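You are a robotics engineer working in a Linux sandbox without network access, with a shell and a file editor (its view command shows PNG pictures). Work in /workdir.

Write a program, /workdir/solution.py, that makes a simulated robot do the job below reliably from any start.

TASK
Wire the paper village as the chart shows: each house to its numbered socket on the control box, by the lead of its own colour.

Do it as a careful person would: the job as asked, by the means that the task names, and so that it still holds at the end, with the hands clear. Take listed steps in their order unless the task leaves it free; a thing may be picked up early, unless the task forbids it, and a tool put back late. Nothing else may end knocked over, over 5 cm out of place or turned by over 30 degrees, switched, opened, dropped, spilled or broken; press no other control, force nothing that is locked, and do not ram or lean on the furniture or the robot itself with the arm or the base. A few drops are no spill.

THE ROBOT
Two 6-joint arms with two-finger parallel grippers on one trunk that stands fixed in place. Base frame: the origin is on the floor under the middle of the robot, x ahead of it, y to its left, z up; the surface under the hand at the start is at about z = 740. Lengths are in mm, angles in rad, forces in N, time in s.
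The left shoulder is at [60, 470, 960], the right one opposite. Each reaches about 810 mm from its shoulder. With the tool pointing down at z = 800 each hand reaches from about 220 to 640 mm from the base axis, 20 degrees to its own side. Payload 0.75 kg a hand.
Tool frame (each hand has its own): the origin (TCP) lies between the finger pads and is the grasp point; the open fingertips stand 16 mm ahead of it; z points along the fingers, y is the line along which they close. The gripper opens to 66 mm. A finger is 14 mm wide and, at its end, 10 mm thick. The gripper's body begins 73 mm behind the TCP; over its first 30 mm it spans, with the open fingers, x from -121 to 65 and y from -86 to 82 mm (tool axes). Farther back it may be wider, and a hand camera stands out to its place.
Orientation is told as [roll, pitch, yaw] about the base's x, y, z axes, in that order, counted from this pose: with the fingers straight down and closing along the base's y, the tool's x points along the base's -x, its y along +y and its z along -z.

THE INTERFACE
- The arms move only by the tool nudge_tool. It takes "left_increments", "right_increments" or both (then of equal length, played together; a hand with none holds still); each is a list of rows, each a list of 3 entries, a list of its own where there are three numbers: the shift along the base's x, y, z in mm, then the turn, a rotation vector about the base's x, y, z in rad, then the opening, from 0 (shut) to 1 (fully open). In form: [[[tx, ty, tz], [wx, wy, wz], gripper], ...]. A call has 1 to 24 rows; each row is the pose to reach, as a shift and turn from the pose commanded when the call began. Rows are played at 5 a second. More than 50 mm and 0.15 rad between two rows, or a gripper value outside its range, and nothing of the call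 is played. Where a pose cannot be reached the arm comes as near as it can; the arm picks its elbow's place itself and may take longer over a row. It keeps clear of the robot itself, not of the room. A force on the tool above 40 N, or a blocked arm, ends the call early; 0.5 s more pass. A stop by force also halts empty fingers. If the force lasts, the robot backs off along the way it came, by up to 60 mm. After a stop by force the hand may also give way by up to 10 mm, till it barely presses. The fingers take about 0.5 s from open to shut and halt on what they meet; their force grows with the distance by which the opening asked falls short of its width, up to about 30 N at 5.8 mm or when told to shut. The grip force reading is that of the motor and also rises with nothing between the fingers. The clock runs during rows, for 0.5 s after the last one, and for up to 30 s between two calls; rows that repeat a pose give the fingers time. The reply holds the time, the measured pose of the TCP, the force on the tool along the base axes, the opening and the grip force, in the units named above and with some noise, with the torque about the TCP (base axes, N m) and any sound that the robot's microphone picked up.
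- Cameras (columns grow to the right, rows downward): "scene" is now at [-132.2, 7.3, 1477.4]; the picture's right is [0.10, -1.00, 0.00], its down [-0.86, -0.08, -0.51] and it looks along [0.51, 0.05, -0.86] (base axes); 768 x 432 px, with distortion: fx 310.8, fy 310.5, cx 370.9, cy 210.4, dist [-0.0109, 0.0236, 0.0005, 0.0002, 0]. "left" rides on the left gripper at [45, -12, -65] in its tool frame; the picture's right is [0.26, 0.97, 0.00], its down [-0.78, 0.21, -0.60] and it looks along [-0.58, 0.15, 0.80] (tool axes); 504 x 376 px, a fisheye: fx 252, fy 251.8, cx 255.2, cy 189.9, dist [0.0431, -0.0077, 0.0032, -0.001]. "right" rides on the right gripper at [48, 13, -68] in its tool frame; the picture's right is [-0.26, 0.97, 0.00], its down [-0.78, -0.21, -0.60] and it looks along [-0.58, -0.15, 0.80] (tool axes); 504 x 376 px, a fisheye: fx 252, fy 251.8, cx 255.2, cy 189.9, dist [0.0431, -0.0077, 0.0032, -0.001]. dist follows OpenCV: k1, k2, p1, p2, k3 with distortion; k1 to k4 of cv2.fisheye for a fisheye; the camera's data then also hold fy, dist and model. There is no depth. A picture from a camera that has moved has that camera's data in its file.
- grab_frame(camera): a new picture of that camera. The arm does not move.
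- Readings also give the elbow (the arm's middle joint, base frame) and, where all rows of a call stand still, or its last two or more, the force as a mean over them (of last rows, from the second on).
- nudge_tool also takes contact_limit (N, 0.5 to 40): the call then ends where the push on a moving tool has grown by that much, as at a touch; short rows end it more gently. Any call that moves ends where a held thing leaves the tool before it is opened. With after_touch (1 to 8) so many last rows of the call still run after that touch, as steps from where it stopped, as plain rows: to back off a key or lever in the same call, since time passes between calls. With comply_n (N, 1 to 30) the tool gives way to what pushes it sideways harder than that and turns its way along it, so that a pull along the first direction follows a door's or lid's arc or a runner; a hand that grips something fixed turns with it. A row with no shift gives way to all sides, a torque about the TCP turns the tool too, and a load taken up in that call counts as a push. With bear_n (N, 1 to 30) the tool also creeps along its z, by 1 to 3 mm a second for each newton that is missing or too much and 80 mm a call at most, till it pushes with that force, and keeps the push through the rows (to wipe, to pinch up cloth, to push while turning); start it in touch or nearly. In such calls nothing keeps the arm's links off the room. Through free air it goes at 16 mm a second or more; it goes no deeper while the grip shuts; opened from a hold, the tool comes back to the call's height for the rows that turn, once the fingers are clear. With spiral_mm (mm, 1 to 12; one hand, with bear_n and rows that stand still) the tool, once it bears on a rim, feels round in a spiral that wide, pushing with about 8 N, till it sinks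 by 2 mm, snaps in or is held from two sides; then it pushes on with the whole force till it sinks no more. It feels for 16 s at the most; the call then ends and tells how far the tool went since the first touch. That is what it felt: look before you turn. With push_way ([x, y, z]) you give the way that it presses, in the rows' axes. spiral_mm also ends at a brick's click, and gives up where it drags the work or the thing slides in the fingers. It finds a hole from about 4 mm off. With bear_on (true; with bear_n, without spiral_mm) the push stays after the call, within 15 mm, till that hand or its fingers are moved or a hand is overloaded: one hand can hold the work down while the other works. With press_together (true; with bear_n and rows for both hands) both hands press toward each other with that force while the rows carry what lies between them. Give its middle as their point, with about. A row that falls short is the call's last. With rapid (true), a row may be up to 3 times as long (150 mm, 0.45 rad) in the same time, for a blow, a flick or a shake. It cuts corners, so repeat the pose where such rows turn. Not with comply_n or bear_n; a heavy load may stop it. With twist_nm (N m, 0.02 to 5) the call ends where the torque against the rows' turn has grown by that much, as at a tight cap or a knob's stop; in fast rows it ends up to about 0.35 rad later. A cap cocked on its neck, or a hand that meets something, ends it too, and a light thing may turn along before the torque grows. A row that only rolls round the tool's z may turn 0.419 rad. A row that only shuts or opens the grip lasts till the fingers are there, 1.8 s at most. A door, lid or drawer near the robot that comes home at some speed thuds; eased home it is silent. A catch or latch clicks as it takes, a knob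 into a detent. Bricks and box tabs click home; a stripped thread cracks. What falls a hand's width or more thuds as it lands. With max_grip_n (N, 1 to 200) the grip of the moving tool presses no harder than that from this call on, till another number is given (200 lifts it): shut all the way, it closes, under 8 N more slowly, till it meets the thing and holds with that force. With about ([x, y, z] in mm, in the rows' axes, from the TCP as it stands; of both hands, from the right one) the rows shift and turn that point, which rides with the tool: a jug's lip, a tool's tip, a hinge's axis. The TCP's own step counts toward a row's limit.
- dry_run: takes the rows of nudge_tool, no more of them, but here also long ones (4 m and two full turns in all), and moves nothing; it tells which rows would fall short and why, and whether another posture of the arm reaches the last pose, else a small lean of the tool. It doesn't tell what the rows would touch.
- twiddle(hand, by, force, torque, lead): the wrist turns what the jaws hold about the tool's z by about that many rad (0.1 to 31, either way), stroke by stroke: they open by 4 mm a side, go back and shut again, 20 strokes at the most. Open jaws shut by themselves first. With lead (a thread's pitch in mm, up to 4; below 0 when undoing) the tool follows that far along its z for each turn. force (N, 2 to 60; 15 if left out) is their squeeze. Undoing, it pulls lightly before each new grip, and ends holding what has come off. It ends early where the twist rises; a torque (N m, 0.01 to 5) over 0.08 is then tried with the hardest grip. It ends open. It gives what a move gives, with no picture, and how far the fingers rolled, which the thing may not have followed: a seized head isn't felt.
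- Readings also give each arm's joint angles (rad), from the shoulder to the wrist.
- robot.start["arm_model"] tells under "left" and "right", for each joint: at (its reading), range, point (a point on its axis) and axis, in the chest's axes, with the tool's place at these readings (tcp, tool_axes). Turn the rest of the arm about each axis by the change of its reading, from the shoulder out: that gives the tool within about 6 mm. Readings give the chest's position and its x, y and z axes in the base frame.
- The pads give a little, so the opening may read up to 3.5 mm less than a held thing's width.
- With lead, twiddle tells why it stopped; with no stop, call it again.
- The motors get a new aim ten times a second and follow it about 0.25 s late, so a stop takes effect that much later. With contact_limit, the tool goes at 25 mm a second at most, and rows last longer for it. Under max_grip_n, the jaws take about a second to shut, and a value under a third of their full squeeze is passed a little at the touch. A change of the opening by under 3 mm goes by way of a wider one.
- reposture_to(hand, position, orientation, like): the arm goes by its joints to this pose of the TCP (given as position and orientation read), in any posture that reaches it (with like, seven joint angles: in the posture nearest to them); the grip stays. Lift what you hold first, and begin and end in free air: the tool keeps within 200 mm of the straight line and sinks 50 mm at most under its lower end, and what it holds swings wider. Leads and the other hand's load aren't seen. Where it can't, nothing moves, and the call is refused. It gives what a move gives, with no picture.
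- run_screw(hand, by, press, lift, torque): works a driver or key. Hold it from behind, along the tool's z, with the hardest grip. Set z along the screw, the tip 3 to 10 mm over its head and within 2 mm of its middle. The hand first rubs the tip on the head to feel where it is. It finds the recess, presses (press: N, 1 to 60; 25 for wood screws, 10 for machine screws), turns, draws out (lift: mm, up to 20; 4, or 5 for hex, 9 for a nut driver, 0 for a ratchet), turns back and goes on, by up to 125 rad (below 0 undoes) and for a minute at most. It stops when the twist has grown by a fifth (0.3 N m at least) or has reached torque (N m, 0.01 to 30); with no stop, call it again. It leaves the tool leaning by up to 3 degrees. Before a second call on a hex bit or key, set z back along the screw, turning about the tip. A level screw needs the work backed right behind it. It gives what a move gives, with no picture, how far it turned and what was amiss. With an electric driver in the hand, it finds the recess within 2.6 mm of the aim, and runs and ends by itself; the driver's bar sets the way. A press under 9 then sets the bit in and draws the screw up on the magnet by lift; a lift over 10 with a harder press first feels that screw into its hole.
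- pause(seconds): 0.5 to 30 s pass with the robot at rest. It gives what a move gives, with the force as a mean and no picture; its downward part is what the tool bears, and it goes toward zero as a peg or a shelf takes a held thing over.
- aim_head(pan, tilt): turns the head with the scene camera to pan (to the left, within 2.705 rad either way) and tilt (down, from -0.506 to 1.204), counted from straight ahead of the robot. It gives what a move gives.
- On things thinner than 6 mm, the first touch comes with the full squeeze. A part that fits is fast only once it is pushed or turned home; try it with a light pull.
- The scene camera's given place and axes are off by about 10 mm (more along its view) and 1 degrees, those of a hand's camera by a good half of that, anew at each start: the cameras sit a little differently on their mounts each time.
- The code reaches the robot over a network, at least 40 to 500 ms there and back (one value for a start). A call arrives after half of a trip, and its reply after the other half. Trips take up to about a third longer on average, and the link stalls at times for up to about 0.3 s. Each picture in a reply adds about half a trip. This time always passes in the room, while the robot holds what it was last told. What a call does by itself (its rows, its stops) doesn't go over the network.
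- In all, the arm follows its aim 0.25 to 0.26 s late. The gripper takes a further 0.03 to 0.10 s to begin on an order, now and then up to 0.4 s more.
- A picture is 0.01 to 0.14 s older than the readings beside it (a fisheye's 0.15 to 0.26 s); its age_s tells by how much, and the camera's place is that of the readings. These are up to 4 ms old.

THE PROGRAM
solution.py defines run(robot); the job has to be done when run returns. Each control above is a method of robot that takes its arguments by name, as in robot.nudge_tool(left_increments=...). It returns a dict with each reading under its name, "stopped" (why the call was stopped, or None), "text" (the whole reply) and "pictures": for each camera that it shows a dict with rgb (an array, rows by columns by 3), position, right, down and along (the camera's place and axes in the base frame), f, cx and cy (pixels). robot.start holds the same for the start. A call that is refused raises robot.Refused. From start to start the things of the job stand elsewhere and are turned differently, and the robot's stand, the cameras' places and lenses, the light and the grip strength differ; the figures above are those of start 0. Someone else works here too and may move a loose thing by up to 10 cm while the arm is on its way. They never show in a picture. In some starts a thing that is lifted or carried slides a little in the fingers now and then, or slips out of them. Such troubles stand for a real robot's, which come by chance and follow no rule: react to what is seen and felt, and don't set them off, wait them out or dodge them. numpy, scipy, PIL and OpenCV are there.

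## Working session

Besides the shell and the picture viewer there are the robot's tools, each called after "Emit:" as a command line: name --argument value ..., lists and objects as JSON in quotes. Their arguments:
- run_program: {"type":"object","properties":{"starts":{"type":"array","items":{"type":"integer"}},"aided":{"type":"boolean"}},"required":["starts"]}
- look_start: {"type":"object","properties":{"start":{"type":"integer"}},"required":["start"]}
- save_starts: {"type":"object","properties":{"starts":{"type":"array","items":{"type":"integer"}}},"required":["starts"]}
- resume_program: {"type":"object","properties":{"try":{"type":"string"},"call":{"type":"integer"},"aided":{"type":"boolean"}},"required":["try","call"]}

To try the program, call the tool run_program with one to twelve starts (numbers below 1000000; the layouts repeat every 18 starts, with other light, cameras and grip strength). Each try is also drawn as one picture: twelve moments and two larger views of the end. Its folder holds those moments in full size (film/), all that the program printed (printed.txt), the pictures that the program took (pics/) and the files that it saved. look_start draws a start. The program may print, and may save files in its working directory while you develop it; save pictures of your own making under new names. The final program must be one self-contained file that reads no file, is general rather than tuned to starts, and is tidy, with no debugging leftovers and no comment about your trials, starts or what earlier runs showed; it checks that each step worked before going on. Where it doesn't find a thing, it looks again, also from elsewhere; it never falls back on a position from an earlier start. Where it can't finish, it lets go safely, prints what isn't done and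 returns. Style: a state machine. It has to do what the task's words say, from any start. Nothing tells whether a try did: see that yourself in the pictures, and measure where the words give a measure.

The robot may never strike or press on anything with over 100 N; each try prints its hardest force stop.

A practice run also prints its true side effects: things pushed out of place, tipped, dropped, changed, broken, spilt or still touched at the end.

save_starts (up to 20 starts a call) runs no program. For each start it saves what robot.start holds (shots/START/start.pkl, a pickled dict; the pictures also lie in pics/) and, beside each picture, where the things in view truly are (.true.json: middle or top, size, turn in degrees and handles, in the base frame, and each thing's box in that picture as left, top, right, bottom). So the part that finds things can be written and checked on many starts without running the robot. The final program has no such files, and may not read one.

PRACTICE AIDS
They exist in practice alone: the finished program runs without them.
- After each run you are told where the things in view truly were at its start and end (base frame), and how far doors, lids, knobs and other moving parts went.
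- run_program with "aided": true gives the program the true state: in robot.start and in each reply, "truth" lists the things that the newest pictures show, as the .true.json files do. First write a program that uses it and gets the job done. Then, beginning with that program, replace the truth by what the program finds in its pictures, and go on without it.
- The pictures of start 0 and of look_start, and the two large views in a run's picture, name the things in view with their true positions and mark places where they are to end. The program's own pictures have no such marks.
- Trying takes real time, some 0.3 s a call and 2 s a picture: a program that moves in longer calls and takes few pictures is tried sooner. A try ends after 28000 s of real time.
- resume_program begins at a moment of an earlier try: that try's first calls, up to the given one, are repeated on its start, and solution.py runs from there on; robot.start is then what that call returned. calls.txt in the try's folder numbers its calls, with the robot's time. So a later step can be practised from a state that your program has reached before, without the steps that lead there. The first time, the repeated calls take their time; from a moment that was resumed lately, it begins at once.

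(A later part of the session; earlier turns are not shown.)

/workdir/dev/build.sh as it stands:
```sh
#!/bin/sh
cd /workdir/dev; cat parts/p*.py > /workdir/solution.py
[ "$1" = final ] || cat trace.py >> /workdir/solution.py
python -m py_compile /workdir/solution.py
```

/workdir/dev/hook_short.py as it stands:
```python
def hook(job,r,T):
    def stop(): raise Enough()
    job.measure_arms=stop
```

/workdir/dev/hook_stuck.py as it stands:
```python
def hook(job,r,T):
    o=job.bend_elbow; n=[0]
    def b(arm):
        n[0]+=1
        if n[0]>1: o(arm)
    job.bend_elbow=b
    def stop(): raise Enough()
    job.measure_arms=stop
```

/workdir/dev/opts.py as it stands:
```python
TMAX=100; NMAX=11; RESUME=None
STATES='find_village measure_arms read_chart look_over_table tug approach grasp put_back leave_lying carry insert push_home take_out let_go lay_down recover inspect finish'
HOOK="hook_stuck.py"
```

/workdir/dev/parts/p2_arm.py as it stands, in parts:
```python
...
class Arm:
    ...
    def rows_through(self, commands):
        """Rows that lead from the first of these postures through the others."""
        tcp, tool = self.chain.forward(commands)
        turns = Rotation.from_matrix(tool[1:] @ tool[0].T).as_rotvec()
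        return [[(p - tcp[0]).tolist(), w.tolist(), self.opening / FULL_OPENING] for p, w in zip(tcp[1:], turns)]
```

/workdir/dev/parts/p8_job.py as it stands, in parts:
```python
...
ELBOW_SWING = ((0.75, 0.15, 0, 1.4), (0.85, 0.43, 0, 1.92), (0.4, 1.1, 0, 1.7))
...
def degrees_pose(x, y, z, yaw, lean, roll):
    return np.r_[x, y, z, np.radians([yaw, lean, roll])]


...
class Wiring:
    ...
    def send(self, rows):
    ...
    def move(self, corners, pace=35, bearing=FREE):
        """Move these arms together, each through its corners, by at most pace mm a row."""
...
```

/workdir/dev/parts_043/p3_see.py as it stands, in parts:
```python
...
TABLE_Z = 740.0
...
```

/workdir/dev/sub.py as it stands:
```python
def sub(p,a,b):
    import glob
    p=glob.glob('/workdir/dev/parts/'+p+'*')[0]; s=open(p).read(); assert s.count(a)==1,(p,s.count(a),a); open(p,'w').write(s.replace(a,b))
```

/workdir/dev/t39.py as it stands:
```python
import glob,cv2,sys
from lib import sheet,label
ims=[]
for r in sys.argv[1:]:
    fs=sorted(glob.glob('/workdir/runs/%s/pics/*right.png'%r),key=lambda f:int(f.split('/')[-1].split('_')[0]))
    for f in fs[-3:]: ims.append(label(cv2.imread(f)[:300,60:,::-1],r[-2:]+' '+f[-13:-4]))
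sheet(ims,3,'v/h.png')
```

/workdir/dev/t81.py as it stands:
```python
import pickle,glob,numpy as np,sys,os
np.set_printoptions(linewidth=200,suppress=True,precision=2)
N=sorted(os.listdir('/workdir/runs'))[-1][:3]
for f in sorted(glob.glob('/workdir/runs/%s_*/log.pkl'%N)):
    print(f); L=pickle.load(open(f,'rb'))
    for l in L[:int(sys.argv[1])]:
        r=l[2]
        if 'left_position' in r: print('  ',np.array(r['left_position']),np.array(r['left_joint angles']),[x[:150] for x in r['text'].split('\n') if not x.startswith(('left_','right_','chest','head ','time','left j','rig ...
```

```bash
cd /workdir/dev; python t81.py 6; sed -i 's/^HOOK=.*/HOOK="hook_stuck.py"/' opts.py
```

```text
/workdir/runs/057_start174/log.pkl
   [ 288.7   -5.3 1050.6] [1.12 0.88 0.   0.19 0.   2.1  1.11] []
   [ 336.4 -104.8 1179. ] [1.12 0.76 0.   0.18 0.   1.38 1.11] []
   [ 291.8  -10.6 1015.3] [1.12 0.78 0.   0.52 0.   1.89 1.11] []
   [ 260.6   54.7 1029.7] [ 1.12  0.41  0.    1.09 -0.    1.7   1.11] []
   [390.  103.7 998.7] [ 1.14  0.23  0.    1.77 -1.1   0.97  1.7 ] []
/workdir/runs/057_start2028/log.pkl
   [ 287.3  -19.5 1023.7] [1.13 0.87 0.   0.3  0.   1.99 1.13] []
   [388.6  99.4 999.1] [ 1.15  0.24  0.    1.75 -1.09  0.98  1.7 ] []
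   [353.3 105.2 910.3] [ 1.15  0.32  0.    1.83 -0.87  0.88  1.69] []
```

Emit:
run_program --starts '[174]'

```text
start 174: the program ran to its end; ended at 41 s after 22 calls; force stops 0; side effects: none; picture: runs/058_start174/film.png
truly, at the start (base frame, mm): green lead middle [228.0, -221.0, 743.0]; green plug middle [224.0, 42.0, 746.0], turned 1.0 degrees; green plug middle [232.0, -484.0, 746.0], turned 1.0 degrees; red lead middle [405.0, -272.0, 743.0]; red plug middle [440.0, -11.0, 747.0], turned -8.0 degrees; red plug middle [366.0, -533.0, 747.0], turned -8.0 degrees; pink lead middle [312.0, -182.0, 743.0]; pink plug middle [330.0, 80.0, 746.0], turned -4.0 degrees; pink plug middle [293.0, -444.0, 746.0], turned -4.0 degrees; yellow lead middle [403.0, -238.0, 743.0]; yellow plug middle [382.0, 11.0, 746.0], turned 2.0 degrees; yellow plug middle [419.0, -484.0, 747.0], turned -20.0 degrees; blue lead middle [391.0, -150.0, 744.0]; blue plug middle [394.0, 111.0, 746.0], turned -5.0 degrees; blue plug middle [381.0, -410.0, 750.0], turned 4.0 degrees
truly, at the end (base frame, mm): green lead middle [228.0, -221.0, 743.0]; green plug middle [224.0, 42.0, 746.0], turned 1.0 degrees; green plug middle [232.0, -484.0, 746.0], turned 1.0 degrees; red lead middle [405.0, -272.0, 743.0]; red plug middle [440.0, -11.0, 747.0], turned -8.0 degrees; red plug middle [366.0, -533.0, 747.0], turned -8.0 degrees; pink lead middle [312.0, -182.0, 743.0]; pink plug middle [330.0, 80.0, 746.0], turned -4.0 degrees; pink plug middle [293.0, -444.0, 746.0], turned -4.0 degrees; yellow lead middle [403.0, -238.0, 743.0]; yellow plug middle [382.0, 11.0, 746.0], turned 2.0 degrees; yellow plug middle [419.0, -484.0, 747.0], turned -20.0 degrees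; blue lead middle [391.0, -150.0, 744.0]; blue plug middle [394.0, 111.0, 746.0], turned -5.0 degrees; blue plug middle [381.0, -410.0, 750.0], turned 4.0 degrees; smoke puff middle [395.0, 455.0, 764.0], turned -90.0 degrees
1 hindered: a hand didn't get where it was sent
3 hindered: stopped in row 12 (left hand): the arm was blocked; the commanded pose
6 hindered: an elbow stays straight
9 hindered: stopped in row 12 (left hand): the arm was blocked; the commanded pose
10 hindered: stopped in row 12 (left hand): the arm was blocked (hand on the other 
22 cut []
22 rounds 0 t 40.4 cpu 6
```

```bash
cd /workdir/dev; python t81.py 10
```

```text
/workdir/runs/058_start174/log.pkl
   [ 288.7   -5.3 1050.6] [1.12 0.88 0.   0.19 0.   2.1  1.11] []
   [ 366.2   54.6 1038.2] [ 1.13  1.03  0.    0.04 -0.66  2.21  0.92] []
   [ 400.7  -80.7 1127.9] [ 1.13  0.92  0.    0.04 -0.39  1.47  1.06] ['left hand out of reach, approached as far as the arm can: row 11 (row 11: joint 6 at its end (1 is at the shoulder); short by 7.0 mm and 0.052 rad)']
   [ 349.   -70.6 1098.9] [ 1.14  0.92  0.    0.03 -0.19  1.69  1.1 ] ['stopped in row 12 (left hand): the arm was blocked; the commanded pose is now the measured one']
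   [ 326.7 -107.  1182.9] [ 1.14  0.76  0.    0.16 -0.01  1.4   1.11] []
   [ 281.   -19.8 1019.8] [1.15 1.01 0.   0.03 0.01 2.14 1.11] []
   [ 276.1   -5.  1029. ] [1.14 1.   0.   0.03 0.   2.21 1.11] []
   [ 301.9  -63.1 1182.8] [1.14 0.77 0.   0.02 0.   1.71 1.11] []
   [ 292.   -39.  1058.7] [1.14 0.95 0.   0.03 0.   2.   1.11] []
   [ 282.3  -17.  1023.6] [1.14 1.01 0.   0.03 0.   2.15 1.11] ['stopped in row 12 (left hand): the arm was blocked; the commanded pose is now the measured one']
```

```bash
cd /workdir/dev; python - <<'E'
from sub import sub
sub('p8','''        for middle_joints in ELBOW_SWING:
            posture = np.r_[arm.angles[0], middle_joints, arm.angles[5]]
            self.send({arm: arm.rows_through(np.linspace(arm.angles, posture, 13))})
''','''        self.move({other: [degrees_pose(330, other.sign * 380, TABLE_Z + 310, 0, 0, 0)]
                   for other in self.arms if not other.straight})
        for middle_joints in ELBOW_SWING:
            posture = np.r_[arm.angles[0], middle_joints, arm.angles[5]]
            count = 2 + int(np.abs(posture - arm.angles).sum() / 0.13)
            self.send({arm: arm.rows_through(np.linspace(arm.angles, posture, count))})
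''')
sub('p8','ELBOW_SWING = ((0.75, 0.15, 0, 1.4), (0.85, 0.43, 0, 1.92),','ELBOW_SWING = ((0.75, 0.2, 0, 1.3), (0.85, 0.42, 0, 1.95),')
E
./build.sh; sed -i 's/^HOOK=.*/HOOK="hook_short.py"/' opts.py
```

```text
(no output)
```

Emit:
run_program --starts '[174]'

```text
start 174: the program ran to its end; ended at 14 s after 10 calls; force stops 0; side effects: none; picture: runs/059_start174/film.png
truly, at the start (base frame, mm): green lead middle [228.0, -221.0, 743.0]; green plug middle [224.0, 42.0, 746.0], turned 1.0 degrees; green plug middle [232.0, -484.0, 746.0], turned 1.0 degrees; red lead middle [405.0, -272.0, 743.0]; red plug middle [440.0, -11.0, 747.0], turned -8.0 degrees; red plug middle [366.0, -533.0, 747.0], turned -8.0 degrees; pink lead middle [312.0, -182.0, 743.0]; pink plug middle [330.0, 80.0, 746.0], turned -4.0 degrees; pink plug middle [293.0, -444.0, 746.0], turned -4.0 degrees; yellow lead middle [403.0, -238.0, 743.0]; yellow plug middle [382.0, 11.0, 746.0], turned 2.0 degrees; yellow plug middle [419.0, -484.0, 747.0], turned -20.0 degrees; blue lead middle [391.0, -150.0, 744.0]; blue plug middle [394.0, 111.0, 746.0], turned -5.0 degrees; blue plug middle [381.0, -410.0, 750.0], turned 4.0 degrees
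truly, at the end (base frame, mm): green lead middle [228.0, -221.0, 743.0]; green plug middle [224.0, 42.0, 746.0], turned 1.0 degrees; green plug middle [232.0, -484.0, 746.0], turned 1.0 degrees; red lead middle [405.0, -272.0, 743.0]; red plug middle [440.0, -11.0, 747.0], turned -8.0 degrees; red plug middle [366.0, -533.0, 747.0], turned -8.0 degrees; pink lead middle [312.0, -182.0, 743.0]; pink plug middle [330.0, 80.0, 746.0], turned -4.0 degrees; pink plug middle [293.0, -444.0, 746.0], turned -4.0 degrees; yellow lead middle [403.0, -238.0, 743.0]; yellow plug middle [382.0, 11.0, 746.0], turned 2.0 degrees; yellow plug middle [419.0, -484.0, 747.0], turned -20.0 degrees; blue lead middle [391.0, -150.0, 744.0]; blue plug middle [394.0, 111.0, 746.0], turned -5.0 degrees; blue plug middle [381.0, -410.0, 750.0], turned 4.0 degrees; smoke puff middle [395.0, 455.0, 764.0], turned -90.0 degrees
10 cut []
10 rounds 0 t 13.3 cpu 4
```

```bash
cd /workdir/dev; python t81.py 6; sed -i 's/^HOOK=.*/HOOK="hook_stuck.py"/' opts.py
```

```text
/workdir/runs/059_start174/log.pkl
   [ 288.7   -5.3 1050.6] [1.12 0.88 0.   0.19 0.   2.1  1.11] []
   [ 289.1   -5.9 1046.5] [1.12 0.91 0.   0.14 0.   2.12 1.11] []
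   [ 343.2 -118.8 1172. ] [1.12 0.8  0.   0.15 0.01 1.32 1.11] []
   [ 291.6   -7.4 1030.3] [ 1.12  0.77  0.    0.47 -0.    1.93  1.11] []
   [ 260.4   57.6 1024.3] [ 1.12  0.42  0.    1.11 -0.01  1.7   1.11] []
   [388.  102.6 998.2] [ 1.15  0.23  0.    1.76 -1.08  0.98  1.69] []
```

Emit:
run_program --starts '[174]'

```text
start 174: the program ran to its end; ended at 30 s after 20 calls; force stops 0; side effects: none; picture: runs/060_start174/film.png
truly, at the start (base frame, mm): green lead middle [228.0, -221.0, 743.0]; green plug middle [224.0, 42.0, 746.0], turned 1.0 degrees; green plug middle [232.0, -484.0, 746.0], turned 1.0 degrees; red lead middle [405.0, -272.0, 743.0]; red plug middle [440.0, -11.0, 747.0], turned -8.0 degrees; red plug middle [366.0, -533.0, 747.0], turned -8.0 degrees; pink lead middle [312.0, -182.0, 743.0]; pink plug middle [330.0, 80.0, 746.0], turned -4.0 degrees; pink plug middle [293.0, -444.0, 746.0], turned -4.0 degrees; yellow lead middle [403.0, -238.0, 743.0]; yellow plug middle [382.0, 11.0, 746.0], turned 2.0 degrees; yellow plug middle [419.0, -484.0, 747.0], turned -20.0 degrees; blue lead middle [391.0, -150.0, 744.0]; blue plug middle [394.0, 111.0, 746.0], turned -5.0 degrees; blue plug middle [381.0, -410.0, 750.0], turned 4.0 degrees
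truly, at the end (base frame, mm): green lead middle [228.0, -221.0, 743.0]; green plug middle [224.0, 42.0, 746.0], turned 1.0 degrees; green plug middle [232.0, -484.0, 746.0], turned 1.0 degrees; red lead middle [405.0, -272.0, 743.0]; red plug middle [440.0, -11.0, 747.0], turned -8.0 degrees; red plug middle [366.0, -533.0, 747.0], turned -8.0 degrees; pink lead middle [312.0, -182.0, 743.0]; pink plug middle [330.0, 80.0, 746.0], turned -4.0 degrees; pink plug middle [293.0, -444.0, 746.0], turned -4.0 degrees; yellow lead middle [403.0, -238.0, 743.0]; yellow plug middle [382.0, 11.0, 746.0], turned 2.0 degrees; yellow plug middle [419.0, -484.0, 747.0], turned -20.0 degrees; blue lead middle [391.0, -150.0, 744.0]; blue plug middle [394.0, 111.0, 746.0], turned -5.0 degrees; blue plug middle [381.0, -410.0, 750.0], turned 4.0 degrees; smoke puff middle [395.0, 455.0, 764.0], turned -90.0 degrees
1 hindered: a hand didn't get where it was sent
4 hindered: stopped in row 11 (left hand): the arm was blocked; the commanded pose
20 cut []
20 rounds 0 t 29.8 cpu 8
```

```bash
cd /workdir/dev; python t81.py 12
```

```text
/workdir/runs/060_start174/log.pkl
   [ 288.7   -5.3 1050.6] [1.12 0.88 0.   0.19 0.   2.1  1.11] []
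   [ 367.6   55.7 1038.3] [ 1.12  1.03  0.    0.04 -0.67  2.21  0.92] []
   [ 367.8   55.7 1038.3] [ 1.12  1.03  0.    0.03 -0.67  2.21  0.92] []
   [ 406.1  -91.7 1121.3] [ 1.14  0.95  0.    0.03 -0.4   1.41  1.08] ['left hand out of reach, approached as far as the arm can: row 14 (row 14: joint 6 at its end (1 is at the shoulder); short by 16.0 mm and 0.087 rad)']
   [ 357.7  -66.6 1077.3] [ 1.14  0.95  0.    0.04 -0.22  1.71  1.08] ['stopped in row 11 (left hand): the arm was blocked; the commanded pose is now the measured one']
   [ 357.2  -65.7 1076.7] [ 1.14  0.95  0.    0.04 -0.22  1.71  1.08] []
   [ 335.8 -120.8 1175.7] [ 1.14  0.8   0.    0.14 -0.01  1.33  1.09] []
   [ 284.1  -12.7 1016.4] [1.14 0.79 0.   0.48 0.   1.92 1.09] []
   [ 252.6   54.3 1036.5] [1.14 0.4  0.   1.1  0.   1.71 1.09] []
   [ 398.2  153.2 1018.3] [ 0.97  0.1   0.    1.73 -0.65  0.98  1.22] []
```

```bash
cd /workdir/dev; sed -i 's/^HOOK=.*/HOOK=None/; s/TMAX=100/TMAX=2400/' opts.py; ./build.sh final; python lint.py; cp ../solution.py solution_061.py; cp -r parts parts_061; diff solution_043.py ../solution.py; awk 'length>120' ../solution.py
```

```text
attrs never read set()
1680 lines
112c112
<         d2 = np.sign(bend) * np.arccos(np.clip((span**2 - a * a - b * b) / (2 * a * b), -1, 1)) - bend
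---
>         d2 = np.arccos(np.clip((span**2 - a * a - b * b) / (2 * a * b), -1, 1)) - bend
116c116
<         d4 = np.sign(kink) * np.arccos(np.clip(rest @ axis[5] @ axis[3], -1, 1)) - kink
---
>         d4 = np.arccos(np.clip(rest @ axis[5] @ axis[3], -1, 1)) - kink
149a150
> STRAIGHT_ELBOW = 0.22
199,200c200,202
<         twist, kink = reply[self.side + "_joint angles"][4:6]
<         self.turned_over = abs(twist) > 2.2 or kink < 0
---
>         self.angles = np.array(reply[self.side + "_joint angles"])[JOINTS]
>         self.straight = self.angles[2] < STRAIGHT_ELBOW
>         self.turned_over = abs(self.angles[3]) > 2.2 or self.angles[4] < 0
277c279,283
<         tcp, tool = self.chain.forward(np.array(commands))
---
>         return self.rows_through(np.array(commands))
> 
>     def rows_through(self, commands):
>         """Rows that lead from the first of these postures through the others."""
>         tcp, tool = self.chain.forward(commands)
1108a1115
> MOST_SURVEYS = 9
1115a1123
> ELBOW_SWING = ((0.75, 0.2, 0, 1.3), (0.85, 0.42, 0, 1.95), (0.4, 1.1, 0, 1.7))
1196a1205,1215
>     def bend_elbow(self, arm):
>         """Swing a straight arm into a bend, wrist and elbow together; else the elbow may give way toward its stop."""
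>         self.move({other: [degrees_pose(330, other.sign * 380, TABLE_Z + 310, 0, 0, 0)]
>                    for other in self.arms if not other.straight})
>         for middle_joints in ELBOW_SWING:
>             posture = np.r_[arm.angles[0], middle_joints, arm.angles[5]]
>             count = 2 + int(np.abs(posture - arm.angles).sum() / 0.13)
>             self.send({arm: arm.rows_through(np.linspace(arm.angles, posture, count))})
>         if arm.straight:
>             raise Hindered("an elbow stays straight")
> 
1252,1254c1271
<         again = self.counts["surveys"]
<         self.counts["surveys"] += 1
<         if again > 2:
---
>         if self.counts["surveys"] == MOST_SURVEYS:
1255a1273,1274
>         again = self.counts["surveys"] % 3
>         self.counts["surveys"] += 1
1256a1276,1277
>             if arm.straight:
>                 self.bend_elbow(arm)
1594,1595c1615,1616
<         arm.read(self.robot.reposture_to(hand=arm.side, position=[350, y, top], orientation=[0, 0, 0],
<                                          like=self.robot.start[arm.side + "_joint angles"]))
---
>         usual = np.insert(arm.chain.inverse(np.array([350, y, top]), FINGERS_DOWN)[0], 2, 0.0).tolist()
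>         arm.read(self.robot.reposture_to(hand=arm.side, position=[350, y, top], orientation=[0, 0, 0], like=usual))
```

Emit:
run_program --starts '[174,186,187,188,189,190,191,192,193,194,195,196]'

```text
start 174: the program ran to its end; ended at 995 s after 515 calls; force stops 0; side effects: none; picture: runs/061_start174/film.png
truly, at the start (base frame, mm): green lead middle [228.0, -221.0, 743.0]; green plug middle [224.0, 42.0, 746.0], turned 1.0 degrees; green plug middle [232.0, -484.0, 746.0], turned 1.0 degrees; red lead middle [405.0, -272.0, 743.0]; red plug middle [440.0, -11.0, 747.0], turned -8.0 degrees; red plug middle [366.0, -533.0, 747.0], turned -8.0 degrees; pink lead middle [312.0, -182.0, 743.0]; pink plug middle [330.0, 80.0, 746.0], turned -4.0 degrees; pink plug middle [293.0, -444.0, 746.0], turned -4.0 degrees; yellow lead middle [403.0, -238.0, 743.0]; yellow plug middle [382.0, 11.0, 746.0], turned 2.0 degrees; yellow plug middle [419.0, -484.0, 747.0], turned -20.0 degrees; blue lead middle [391.0, -150.0, 744.0]; blue plug middle [394.0, 111.0, 746.0], turned -5.0 degrees; blue plug middle [381.0, -410.0, 750.0], turned 4.0 degrees
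truly, at the end (base frame, mm): green lead middle [341.0, -205.0, 756.0]; green plug middle [458.0, -54.0, 774.0], turned -91.0 degrees; green plug middle [458.0, -360.0, 774.0], turned 88.0 degrees; red lead middle [383.0, -14.0, 758.0]; red plug middle [458.0, 180.0, 774.0], turned 87.0 degrees; red plug middle [458.0, -126.0, 774.0], turned 90.0 degrees; pink lead middle [371.0, -262.0, 754.0]; pink plug middle [458.0, -90.0, 774.0], turned 91.0 degrees; pink plug middle [458.0, -470.0, 774.0], turned -118.0 degrees; yellow lead middle [404.0, -37.0, 763.0]; yellow plug middle [457.0, 70.0, 774.0], turned -89.0 degrees; yellow plug middle [457.0, -17.0, 774.0], turned -93.0 degrees; blue lead middle [329.0, -224.0, 756.0]; blue plug middle [458.0, -162.0, 774.0], turned -89.0 degrees; blue plug middle [458.0, -250.0, 774.0], turned 88.0 degrees
houses: red yellow blue green pink - sockets 1 to 5: yellow green pink red blue
push ended early: stopped in row 6 (right hand): the arm was blocked; the commanded pose is now the measured one
yellow lead: plug not seen in its seat
yellow lead: plug not seen in its seat
push ended early: stopped in row 8 (left hand): the arm was blocked; the commanded pose is now the measured one
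yellow lead: plug not seen in its seat
yellow lead: plug won't go home
blue lead: plug lies badly in the fingers
yellow lead: plug didn't go in
green lead: plug lies badly in the fingers
done: every house is wired to its socket

start 186: the program ran to its end; ended at 531 s after 277 calls; force stops 0; side effects: none; picture: runs/061_start186/film.png
truly, at the start (base frame, mm): green lead middle [255.0, -53.0, 743.0]; green plug middle [258.0, 210.0, 746.0], turned 0.0 degrees; green plug middle [252.0, -315.0, 746.0], turned 0.0 degrees; red lead middle [339.0, -192.0, 743.0]; red plug middle [299.0, 67.0, 746.0], turned 4.0 degrees; red plug middle [383.0, -450.0, 746.0], turned 9.0 degrees; pink lead middle [324.0, 51.0, 744.0]; pink plug middle [322.0, 313.0, 747.0], turned 2.0 degrees; pink plug middle [342.0, -211.0, 747.0], turned 1.0 degrees; yellow lead middle [327.0, -85.0, 743.0]; yellow plug middle [355.0, 175.0, 746.0], turned -4.0 degrees; yellow plug middle [302.0, -346.0, 746.0], turned -4.0 degrees; blue lead middle [430.0, -61.0, 743.0]; blue plug middle [430.0, 201.0, 746.0], turned 0.0 degrees; blue plug middle [430.0, -324.0, 746.0], turned 0.0 degrees
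truly, at the end (base frame, mm): green lead middle [344.0, -94.0, 756.0]; green plug middle [458.0, 46.0, 774.0], turned -92.0 degrees; green plug middle [458.0, -260.0, 774.0], turned 82.0 degrees; red lead middle [381.0, 76.0, 758.0]; red plug middle [458.0, 280.0, 774.0], turned 90.0 degrees; red plug middle [458.0, -26.0, 774.0], turned 90.0 degrees; pink lead middle [380.0, -152.0, 760.0]; pink plug middle [458.0, 10.0, 774.0], turned -90.0 degrees; pink plug middle [457.0, -369.0, 774.0], turned 75.0 degrees; yellow lead middle [354.0, 57.0, 759.0]; yellow plug middle [458.0, 170.0, 774.0], turned 89.0 degrees; yellow plug middle [458.0, 82.0, 774.0], turned 92.0 degrees; blue lead middle [355.0, -61.0, 756.0]; blue plug middle [458.0, -62.0, 774.0], turned -91.0 degrees; blue plug middle [458.0, -150.0, 774.0], turned 89.0 degrees
houses: red yellow blue green pink - sockets 1 to 5: yellow green pink red blue
done: every house is wired to its socket

start 187: the program ran to its end; ended at 538 s after 279 calls; force stops 0; side effects: none; picture: runs/061_start187/film.png
truly, at the start (base frame, mm): green lead middle [274.0, 110.0, 743.0]; green plug middle [321.0, 368.0, 746.0], turned -10.0 degrees; green plug middle [227.0, -149.0, 746.0], turned -10.0 degrees; red lead middle [325.0, -140.0, 743.0]; red plug middle [299.0, 122.0, 746.0], turned 6.0 degrees; red plug middle [350.0, -401.0, 746.0], turned 6.0 degrees; pink lead middle [341.0, 108.0, 743.0]; pink plug middle [361.0, 370.0, 746.0], turned -4.0 degrees; pink plug middle [320.0, -154.0, 746.0], turned -4.0 degrees; yellow lead middle [382.0, -96.0, 743.0]; yellow plug middle [356.0, 164.0, 746.0], turned 6.0 degrees; yellow plug middle [410.0, -355.0, 746.0], turned 5.0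 degrees; blue lead middle [415.0, -27.0, 743.0]; blue plug middle [371.0, 232.0, 746.0], turned 2.0 degrees; blue plug middle [459.0, -285.0, 747.0], turned 4.0 degrees; wiring chart middle [746.0, -20.0, 903.0], turned -84.0 degrees
truly, at the end (base frame, mm): green lead middle [343.0, -98.0, 755.0]; green plug middle [458.0, 46.0, 774.0], turned -89.0 degrees; green plug middle [458.0, -260.0, 774.0], turned 125.0 degrees; red lead middle [342.0, 123.0, 756.0]; red plug middle [458.0, 280.0, 774.0], turned -86.0 degrees; red plug middle [458.0, -26.0, 774.0], turned 90.0 degrees; pink lead middle [380.0, -157.0, 755.0]; pink plug middle [458.0, 10.0, 774.0], turned 90.0 degrees; pink plug middle [458.0, -370.0, 774.0], turned 89.0 degrees; yellow lead middle [371.0, 45.0, 758.0]; yellow plug middle [458.0, 170.0, 774.0], turned 91.0 degrees; yellow plug middle [457.0, 82.0, 773.0], turned 94.0 degrees; blue lead middle [347.0, -71.0, 756.0]; blue plug middle [457.0, -61.0, 774.0], turned -93.0 degrees; blue plug middle [458.0, -150.0, 774.0], turned 88.0 degrees
houses: red yellow blue green pink - sockets 1 to 5: yellow green pink red blue
done: every house is wired to its socket

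start 188: the program ran to its end; ended at 684 s after 323 calls; force stops 0; side effects: none; picture: runs/061_start188/film.png
truly, at the start (base frame, mm): green lead middle [243.0, -87.0, 743.0]; green plug middle [243.0, 176.0, 746.0], turned 0.0 degrees; green plug middle [244.0, -350.0, 746.0], turned 0.0 degrees; red lead middle [288.0, -84.0, 743.0]; red plug middle [298.0, 178.0, 746.0], turned -2.0 degrees; red plug middle [278.0, -347.0, 746.0], turned -2.0 degrees; pink lead middle [424.0, 31.0, 743.0]; pink plug middle [412.0, 293.0, 746.0], turned 3.0 degrees; pink plug middle [436.0, -232.0, 746.0], turned 3.0 degrees; yellow lead middle [340.0, -56.0, 743.0]; yellow plug middle [334.0, 206.0, 746.0], turned 2.0 degrees; yellow plug middle [346.0, -319.0, 746.0], turned 2.0 degrees; blue lead middle [404.0, -120.0, 743.0]; blue plug middle [385.0, 142.0, 746.0], turned 4.0 degrees; blue plug middle [423.0, -383.0, 746.0], turned 4.0 degrees; wiring chart middle [708.0, -94.0, 903.0], turned -93.0 degrees
truly, at the end (base frame, mm): green lead middle [342.0, -153.0, 755.0]; green plug middle [458.0, -4.0, 774.0], turned -92.0 degrees; green plug middle [458.0, -310.0, 774.0], turned -82.0 degrees; red lead middle [343.0, 71.0, 755.0]; red plug middle [458.0, 230.0, 774.0], turned -107.0 degrees; red plug middle [458.0, -76.0, 774.0], turned 90.0 degrees; pink lead middle [388.0, -219.0, 766.0]; pink plug middle [457.0, -41.0, 774.0], turned 91.0 degrees; yellow lead middle [332.0, 45.0, 752.0]; yellow plug middle [458.0, 120.0, 774.0], turned -88.0 degrees; yellow plug middle [457.0, 31.0, 774.0], turned 92.0 degrees; blue lead middle [400.0, -253.0, 765.0]; blue plug middle [458.0, -113.0, 774.0], turned -89.0 degrees; blue plug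 middle [457.0, -200.0, 774.0], turned 89.0 degrees
houses: red yellow blue green pink - sockets 1 to 5: yellow green pink red blue
blue lead: plug lies badly in the fingers
done: every house is wired to its socket

start 189: the program ran to its end; ended at 661 s after 329 calls; force stops 0; side effects: none; picture: runs/061_start189/film.png
truly, at the start (base frame, mm): green lead middle [246.0, -126.0, 743.0]; green plug middle [267.0, 134.0, 747.0], turned 0.0 degrees; green plug middle [233.0, -388.0, 746.0], turned -4.0 degrees; red lead middle [248.0, -46.0, 743.0]; red plug middle [226.0, 214.0, 746.0], turned 4.0 degrees; red plug middle [266.0, -306.0, 746.0], turned 3.0 degrees; pink lead middle [344.0, 67.0, 743.0]; pink plug middle [374.0, 328.0, 746.0], turned -7.0 degrees; pink plug middle [313.0, -193.0, 746.0], turned -2.0 degrees; yellow lead middle [326.0, -12.0, 743.0]; yellow plug middle [315.0, 229.0, 746.0], turned -21.0 degrees; yellow plug middle [363.0, -258.0, 746.0], turned -9.0 degrees; blue lead middle [413.0, -120.0, 743.0]; blue plug middle [433.0, 142.0, 746.0], turned -4.0 degrees; blue plug middle [393.0, -382.0, 746.0], turned -4.0 degrees
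truly, at the end (base frame, mm): green lead middle [350.0, -86.0, 753.0]; green plug middle [458.0, 46.0, 774.0], turned -92.0 degrees; green plug middle [458.0, -260.0, 774.0], turned 90.0 degrees; red lead middle [361.0, 88.0, 761.0]; red plug middle [458.0, 280.0, 774.0], turned -88.0 degrees; red plug middle [457.0, -27.0, 775.0], turned 85.0 degrees; pink lead middle [368.0, -172.0, 753.0]; pink plug middle [457.0, 10.0, 774.0], turned -91.0 degrees; pink plug middle [458.0, -370.0, 774.0], turned 93.0 degrees; yellow lead middle [331.0, 93.0, 752.0]; yellow plug middle [458.0, 170.0, 774.0], turned -90.0 degrees; yellow plug middle [457.0, 81.0, 774.0], turned -86.0 degrees; blue lead middle [362.0, -105.0, 762.0]; blue plug middle [458.0, -62.0, 774.0], turned -90.0 degrees; blue plug middle [458.0, -150.0, 774.0], turned 90.0 degrees
houses: red yellow blue green pink - sockets 1 to 5: yellow green pink red blue
green lead: plug lies badly in the fingers
done: every house is wired to its socket

start 190: the program ran to its end; ended at 539 s after 275 calls; force stops 0; side effects: none; picture: runs/061_start190/film.png
truly, at the start (base frame, mm): green lead middle [315.0, 55.0, 743.0]; green plug middle [333.0, 317.0, 746.0], turned -4.0 degrees; green plug middle [296.0, -207.0, 746.0], turned -4.0 degrees; red lead middle [394.0, -151.0, 743.0]; red plug middle [337.0, 105.0, 746.0], turned 10.0 degrees; red plug middle [450.0, -406.0, 746.0], turned 12.0 degrees; pink lead middle [349.0, -137.0, 743.0]; pink plug middle [379.0, 123.0, 746.0], turned -4.0 degrees; pink plug middle [322.0, -398.0, 746.0], turned -6.0 degrees; yellow lead middle [401.0, -50.0, 743.0]; yellow plug middle [412.0, 212.0, 746.0], turned -2.0 degrees; yellow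 plug middle [385.0, -310.0, 746.0], turned 5.0 degrees; blue lead middle [477.0, -50.0, 743.0]; blue plug middle [471.0, 213.0, 746.0], turned 2.0 degrees; blue plug middle [483.0, -313.0, 746.0], turned 2.0 degrees
truly, at the end (base frame, mm): green lead middle [393.0, -101.0, 755.0]; green plug middle [508.0, 46.0, 774.0], turned -90.0 degrees; green plug middle [508.0, -260.0, 774.0], turned 91.0 degrees; red lead middle [407.0, 109.0, 751.0]; red plug middle [507.0, 279.0, 774.0], turned -79.0 degrees; red plug middle [508.0, -26.0, 774.0], turned 90.0 degrees; pink lead middle [414.0, -178.0, 753.0]; pink plug middle [508.0, 11.0, 774.0], turned -94.0 degrees; pink plug middle [508.0, -370.0, 774.0], turned 90.0 degrees; yellow lead middle [415.0, 49.0, 759.0]; yellow plug middle [507.0, 170.0, 773.0], turned -87.0 degrees; yellow plug middle [507.0, 81.0, 774.0], turned -58.0 degrees; blue lead middle [415.0, -38.0, 751.0]; blue plug middle [507.0, -61.0, 774.0], turned -92.0 degrees; blue plug middle [508.0, -150.0, 774.0], turned 90.0 degrees
houses: red yellow blue green pink - sockets 1 to 5: yellow green pink red blue
done: every house is wired to its socket

start 191: the program ran to its end; ended at 724 s after 408 calls; force stops 0; side effects: none; picture: runs/061_start191/film.png
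truly, at the start (base frame, mm): green lead middle [239.0, -61.0, 743.0]; green plug middle [235.0, 202.0, 746.0], turned 1.0 degrees; green plug middle [242.0, -324.0, 746.0], turned 1.0 degrees; red lead middle [277.0, -35.0, 743.0]; red plug middle [273.0, 227.0, 746.0], turned 1.0 degrees; red plug middle [282.0, -298.0, 746.0], turned 1.0 degrees; pink lead middle [335.0, -138.0, 743.0]; pink plug middle [334.0, 125.0, 746.0], turned 0.0 degrees; pink plug middle [335.0, -401.0, 746.0], turned 0.0 degrees; yellow lead middle [416.0, -138.0, 744.0]; yellow plug middle [429.0, 123.0, 746.0], turned -3.0 degrees; yellow plug middle [402.0, -397.0, 746.0], turned -1.0 degrees; blue lead middle [396.0, -57.0, 743.0]; blue plug middle [361.0, 200.0, 746.0], turned 8.0 degrees; blue plug middle [441.0, -314.0, 747.0], turned 3.0 degrees; wiring chart middle [735.0, -115.0, 903.0], turned -82.0 degrees
truly, at the end (base frame, mm): green lead middle [342.0, -105.0, 755.0]; green plug middle [458.0, 46.0, 774.0], turned -91.0 degrees; green plug middle [458.0, -261.0, 774.0], turned -91.0 degrees; red lead middle [343.0, 121.0, 755.0]; red plug middle [458.0, 280.0, 774.0], turned -92.0 degrees; red plug middle [458.0, -26.0, 774.0], turned 90.0 degrees; pink lead middle [372.0, -168.0, 752.0]; pink plug middle [457.0, 11.0, 774.0], turned -94.0 degrees; pink plug middle [458.0, -370.0, 774.0], turned 90.0 degrees; yellow lead middle [382.0, 37.0, 755.0]; yellow plug middle [458.0, 170.0, 774.0], turned 90.0 degrees; yellow plug middle [458.0, 82.0, 774.0], turned 91.0 degrees; blue lead middle [348.0, -42.0, 755.0]; blue plug middle [458.0, -62.0, 774.0], turned -81.0 degrees; blue plug middle [458.0, -150.0, 774.0], turned 90.0 degrees
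houses: red yellow blue green pink - sockets 1 to 5: yellow green pink red blue
blue lead: plug not seen in its seat
yellow lead: cable not gripped
push ended early: stopped in row 8 (right hand): the arm was blocked; the commanded pose is now the measured one
done: every house is wired to its socket

start 192: the program ran to its end; ended at 1556 s after 837 calls; force stops 0; side effects: none; picture: runs/061_start192/film.png
truly, at the start (base frame, mm): green lead middle [228.0, -221.0, 743.0]; green plug middle [224.0, 42.0, 746.0], turned 1.0 degrees; green plug middle [232.0, -484.0, 746.0], turned 1.0 degrees; red lead middle [405.0, -272.0, 743.0]; red plug middle [440.0, -11.0, 747.0], turned -8.0 degrees; red plug middle [366.0, -533.0, 747.0], turned -8.0 degrees; pink lead middle [311.0, -182.0, 743.0]; pink plug middle [330.0, 80.0, 746.0], turned -4.0 degrees; pink plug middle [293.0, -444.0, 746.0], turned -4.0 degrees; yellow lead middle [403.0, -238.0, 743.0]; yellow plug middle [382.0, 11.0, 746.0], turned 1.0 degrees; yellow plug middle [419.0, -484.0, 747.0], turned -20.0 degrees; blue lead middle [391.0, -150.0, 744.0]; blue plug middle [394.0, 111.0, 746.0], turned -5.0 degrees; blue plug middle [381.0, -410.0, 750.0], turned 4.0 degrees
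truly, at the end (base frame, mm): green lead middle [341.0, -211.0, 755.0]; green plug middle [457.0, -54.0, 775.0], turned -93.0 degrees; green plug middle [457.0, -360.0, 773.0], turned -111.0 degrees; red lead middle [390.0, -4.0, 766.0]; red plug middle [457.0, 180.0, 775.0], turned 94.0 degrees; red plug middle [457.0, -126.0, 774.0], turned 97.0 degrees; pink lead middle [375.0, -259.0, 756.0]; pink plug middle [458.0, -90.0, 774.0], turned -115.0 degrees; yellow lead middle [349.0, -28.0, 757.0]; yellow plug middle [458.0, 70.0, 775.0], turned -92.0 degrees; yellow plug middle [458.0, -18.0, 774.0], turned 90.0 degrees; blue lead middle [355.0, -216.0, 759.0]; blue plug middle [458.0, -162.0, 774.0], turned -89.0 degrees; blue plug middle [458.0, -250.0, 774.0], turned 90.0 degrees; wiring chart middle [730.0, -85.0, 903.0], turned -82.0 degrees
houses: red yellow blue green pink - sockets 1 to 5: yellow green pink red blue
red lead: cable not gripped
done: every house is wired to its socket

start 193: the program ran to its end; ended at 597 s after 294 calls; force stops 0; side effects: none; picture: runs/061_start193/film.png
truly, at the start (base frame, mm): green lead middle [283.0, 64.0, 743.0]; green plug middle [320.0, 323.0, 746.0], turned -8.0 degrees; green plug middle [246.0, -196.0, 747.0], turned -7.0 degrees; red lead middle [259.0, -117.0, 743.0]; red plug middle [274.0, 144.0, 746.0], turned -3.0 degrees; red plug middle [251.0, -378.0, 746.0], turned -1.0 degrees; pink lead middle [289.0, -57.0, 743.0]; pink plug middle [318.0, 204.0, 746.0], turned -6.0 degrees; pink plug middle [262.0, -319.0, 746.0], turned -6.0 degrees; yellow lead middle [374.0, -125.0, 743.0]; yellow plug middle [359.0, 137.0, 746.0], turned 3.0 degrees; yellow plug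 middle [389.0, -388.0, 746.0], turned 3.0 degrees; blue lead middle [426.0, -95.0, 743.0]; blue plug middle [420.0, 168.0, 746.0], turned 1.0 degrees; blue plug middle [431.0, -357.0, 746.0], turned 1.0 degrees; wiring chart middle [742.0, -151.0, 903.0], turned -101.0 degrees
truly, at the end (base frame, mm): green lead middle [347.0, -93.0, 754.0]; green plug middle [458.0, 46.0, 774.0], turned -90.0 degrees; green plug middle [458.0, -260.0, 774.0], turned 96.0 degrees; red lead middle [344.0, 132.0, 757.0]; red plug middle [458.0, 280.0, 774.0], turned 90.0 degrees; red plug middle [458.0, -26.0, 774.0], turned -84.0 degrees; pink lead middle [365.0, -179.0, 756.0]; pink plug middle [457.0, 11.0, 774.0], turned -92.0 degrees; pink plug middle [458.0, -370.0, 774.0], turned 91.0 degrees; yellow lead middle [361.0, 54.0, 754.0]; yellow plug middle [458.0, 170.0, 774.0], turned 90.0 degrees; yellow plug middle [457.0, 81.0, 774.0], turned 94.0 degrees; blue lead middle [348.0, -46.0, 754.0]; blue plug middle [457.0, -61.0, 774.0], turned -93.0 degrees; blue plug middle [458.0, -150.0, 774.0], turned 88.0 degrees; wiring chart middle [742.0, -151.0, 903.0], turned -101.0 degrees
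houses: red yellow blue green pink - sockets 1 to 5: yellow green pink red blue
done: every house is wired to its socket

start 194: the program ran to its end; ended at 523 s after 282 calls; force stops 0; side effects: none; picture: runs/061_start194/film.png
truly, at the start (base frame, mm): green lead middle [245.0, 5.0, 743.0]; green plug middle [262.0, 267.0, 746.0], turned -4.0 degrees; green plug middle [227.0, -257.0, 746.0], turned -4.0 degrees; red lead middle [301.0, -127.0, 743.0]; red plug middle [277.0, 135.0, 746.0], turned 5.0 degrees; red plug middle [324.0, -389.0, 746.0], turned 5.0 degrees; pink lead middle [375.0, -153.0, 743.0]; pink plug middle [327.0, 103.0, 746.0], turned 22.0 degrees; pink plug middle [382.0, -414.0, 746.0], turned -3.0 degrees; yellow lead middle [428.0, 61.0, 743.0]; yellow plug middle [378.0, 314.0, 746.0], turned 4.0 degrees; yellow plug middle [453.0, -193.0, 746.0], turned -11.0 degrees; blue lead middle [408.0, -59.0, 743.0]; blue plug middle [411.0, 200.0, 746.0], turned 8.0 degrees; blue plug middle [414.0, -320.0, 746.0], turned 3.0 degrees
truly, at the end (base frame, mm): green lead middle [342.0, -104.0, 753.0]; green plug middle [458.0, 46.0, 774.0], turned -90.0 degrees; green plug middle [458.0, -260.0, 773.0], turned -166.0 degrees; red lead middle [344.0, 115.0, 754.0]; red plug middle [458.0, 280.0, 774.0], turned -90.0 degrees; red plug middle [458.0, -26.0, 774.0], turned 92.0 degrees; pink lead middle [364.0, -177.0, 753.0]; pink plug middle [458.0, 10.0, 774.0], turned -91.0 degrees; yellow lead middle [357.0, 61.0, 757.0]; yellow plug middle [458.0, 170.0, 774.0], turned -90.0 degrees; yellow plug middle [458.0, 82.0, 774.0], turned 89.0 degrees; blue lead middle [374.0, -45.0, 752.0]; blue plug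 middle [457.0, -62.0, 774.0], turned -92.0 degrees; blue plug middle [458.0, -150.0, 774.0], turned -82.0 degrees; wiring chart middle [704.0, -179.0, 903.0], turned -84.0 degrees
houses: red yellow blue green pink - sockets 1 to 5: yellow green pink red blue
done: every house is wired to its socket

start 195: the program ran to its end; ended at 597 s after 304 calls; force stops 0; side effects: none; picture: runs/061_start195/film.png
truly, at the start (base frame, mm): green lead middle [326.0, 12.0, 743.0]; green plug middle [377.0, 266.0, 746.0], turned -8.0 degrees; green plug middle [277.0, -244.0, 746.0], turned -11.0 degrees; red lead middle [311.0, -84.0, 743.0]; red plug middle [327.0, 176.0, 746.0], turned -13.0 degrees; red plug middle [299.0, -344.0, 746.0], turned -7.0 degrees; pink lead middle [377.0, -110.0, 743.0]; pink plug middle [384.0, 152.0, 746.0], turned -1.0 degrees; pink plug middle [369.0, -373.0, 746.0], turned -1.0 degrees; yellow lead middle [414.0, -173.0, 743.0]; yellow plug middle [436.0, 89.0, 746.0], turned -5.0 degrees; yellow plug middle [392.0, -435.0, 746.0], turned -5.0 degrees; blue lead middle [481.0, -26.0, 743.0]; blue plug middle [482.0, 236.0, 746.0], turned 0.0 degrees; blue plug middle [480.0, -289.0, 746.0], turned 0.0 degrees
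truly, at the end (base frame, mm): green lead middle [394.0, -148.0, 754.0]; green plug middle [508.0, -4.0, 774.0], turned -92.0 degrees; green plug middle [508.0, -310.0, 774.0], turned 88.0 degrees; red lead middle [393.0, 69.0, 756.0]; red plug middle [508.0, 230.0, 774.0], turned -91.0 degrees; red plug middle [508.0, -76.0, 774.0], turned 89.0 degrees; pink lead middle [416.0, -226.0, 755.0]; pink plug middle [508.0, -40.0, 774.0], turned -91.0 degrees; pink plug middle [508.0, -420.0, 774.0], turned 94.0 degrees; yellow lead middle [416.0, 0.0, 754.0]; yellow plug middle [508.0, 120.0, 774.0], turned 90.0 degrees; yellow plug middle [508.0, 31.0, 774.0], turned 91.0 degrees; blue lead middle [404.0, -90.0, 755.0]; blue plug middle [508.0, -113.0, 774.0], turned -89.0 degrees; blue plug middle [507.0, -200.0, 774.0], turned 81.0 degrees
houses: red yellow blue green pink - sockets 1 to 5: yellow green pink red blue
done: every house is wired to its socket

start 196: the program ran to its end; ended at 780 s after 390 calls; force stops 0; side effects: none; picture: runs/061_start196/film.png
truly, at the start (base frame, mm): green lead middle [236.0, -100.0, 743.0]; green plug middle [224.0, 162.0, 746.0], turned 3.0 degrees; green plug middle [248.0, -363.0, 746.0], turned 3.0 degrees; red lead middle [398.0, 66.0, 744.0]; red plug middle [344.0, 320.0, 746.0], turned 10.0 degrees; red plug middle [460.0, -188.0, 747.0], turned 5.0 degrees; pink lead middle [392.0, -134.0, 743.0]; pink plug middle [442.0, 114.0, 746.0], turned 2.0 degrees; pink plug middle [362.0, -390.0, 746.0], turned -9.0 degrees; yellow lead middle [354.0, -55.0, 743.0]; yellow plug middle [350.0, 208.0, 747.0], turned 1.0 degrees; yellow plug middle [355.0, -318.0, 746.0], turned -2.0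 degrees; blue lead middle [428.0, -74.0, 743.0]; blue plug middle [405.0, 188.0, 746.0], turned 3.0 degrees; blue plug middle [435.0, -335.0, 746.0], turned 4.0 degrees
truly, at the end (base frame, mm): green lead middle [342.0, -108.0, 754.0]; green plug middle [458.0, 47.0, 774.0], turned -92.0 degrees; green plug middle [458.0, -260.0, 773.0], turned 104.0 degrees; red lead middle [341.0, 129.0, 754.0]; red plug middle [457.0, 280.0, 774.0], turned -91.0 degrees; red plug middle [458.0, -25.0, 774.0], turned 87.0 degrees; pink lead middle [366.0, -176.0, 753.0]; pink plug middle [458.0, 10.0, 774.0], turned -89.0 degrees; pink plug middle [458.0, -370.0, 774.0], turned 91.0 degrees; yellow lead middle [367.0, 50.0, 756.0]; yellow plug middle [458.0, 170.0, 774.0], turned -87.0 degrees; yellow plug middle [457.0, 81.0, 774.0], turned -86.0 degrees; blue lead middle [364.0, -30.0, 758.0]; blue plug middle [457.0, -63.0, 774.0], turned -88.0 degrees; blue plug middle [458.0, -150.0, 774.0], turned -90.0 degrees
houses: red yellow blue green pink - sockets 1 to 5: yellow green pink red blue
done: every house is wired to its socket
```

```bash
cd /workdir/dev; python t39.py 061_start188 061_start192 061_start194; cat t40.py | head -30
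```

```text
import glob,cv2,sys,json,numpy as np
from lib import sheet,label
r=sys.argv[1]
fs=[f for f in sorted(glob.glob('/workdir/runs/%s/pics/*.png'%r),key=lambda f:int(f.split('/')[-1].split('_')[0])) if '/000_' not in f]
calls=[l.split() for l in open('/workdir/runs/%s/calls.txt'%r)]; g=[c for c in calls if c[3]=='grab_frame']
if len(sys.argv)==2:
    for f,c in zip(fs,g):
        p=json.load(open(f[:-3]+'json'))['position']
        if p[2]<930: print(c[0],c[1],f[-6],np.round(p).astype(int),end=' | ')
else:
    ids=sys.argv[2:]; sheet([label(cv2.imread(f)[:,:,::-1],c[0]+' '+c[1]) for f,c in zip(fs,g) if c[0] in ids],3,'v/h.png')
```

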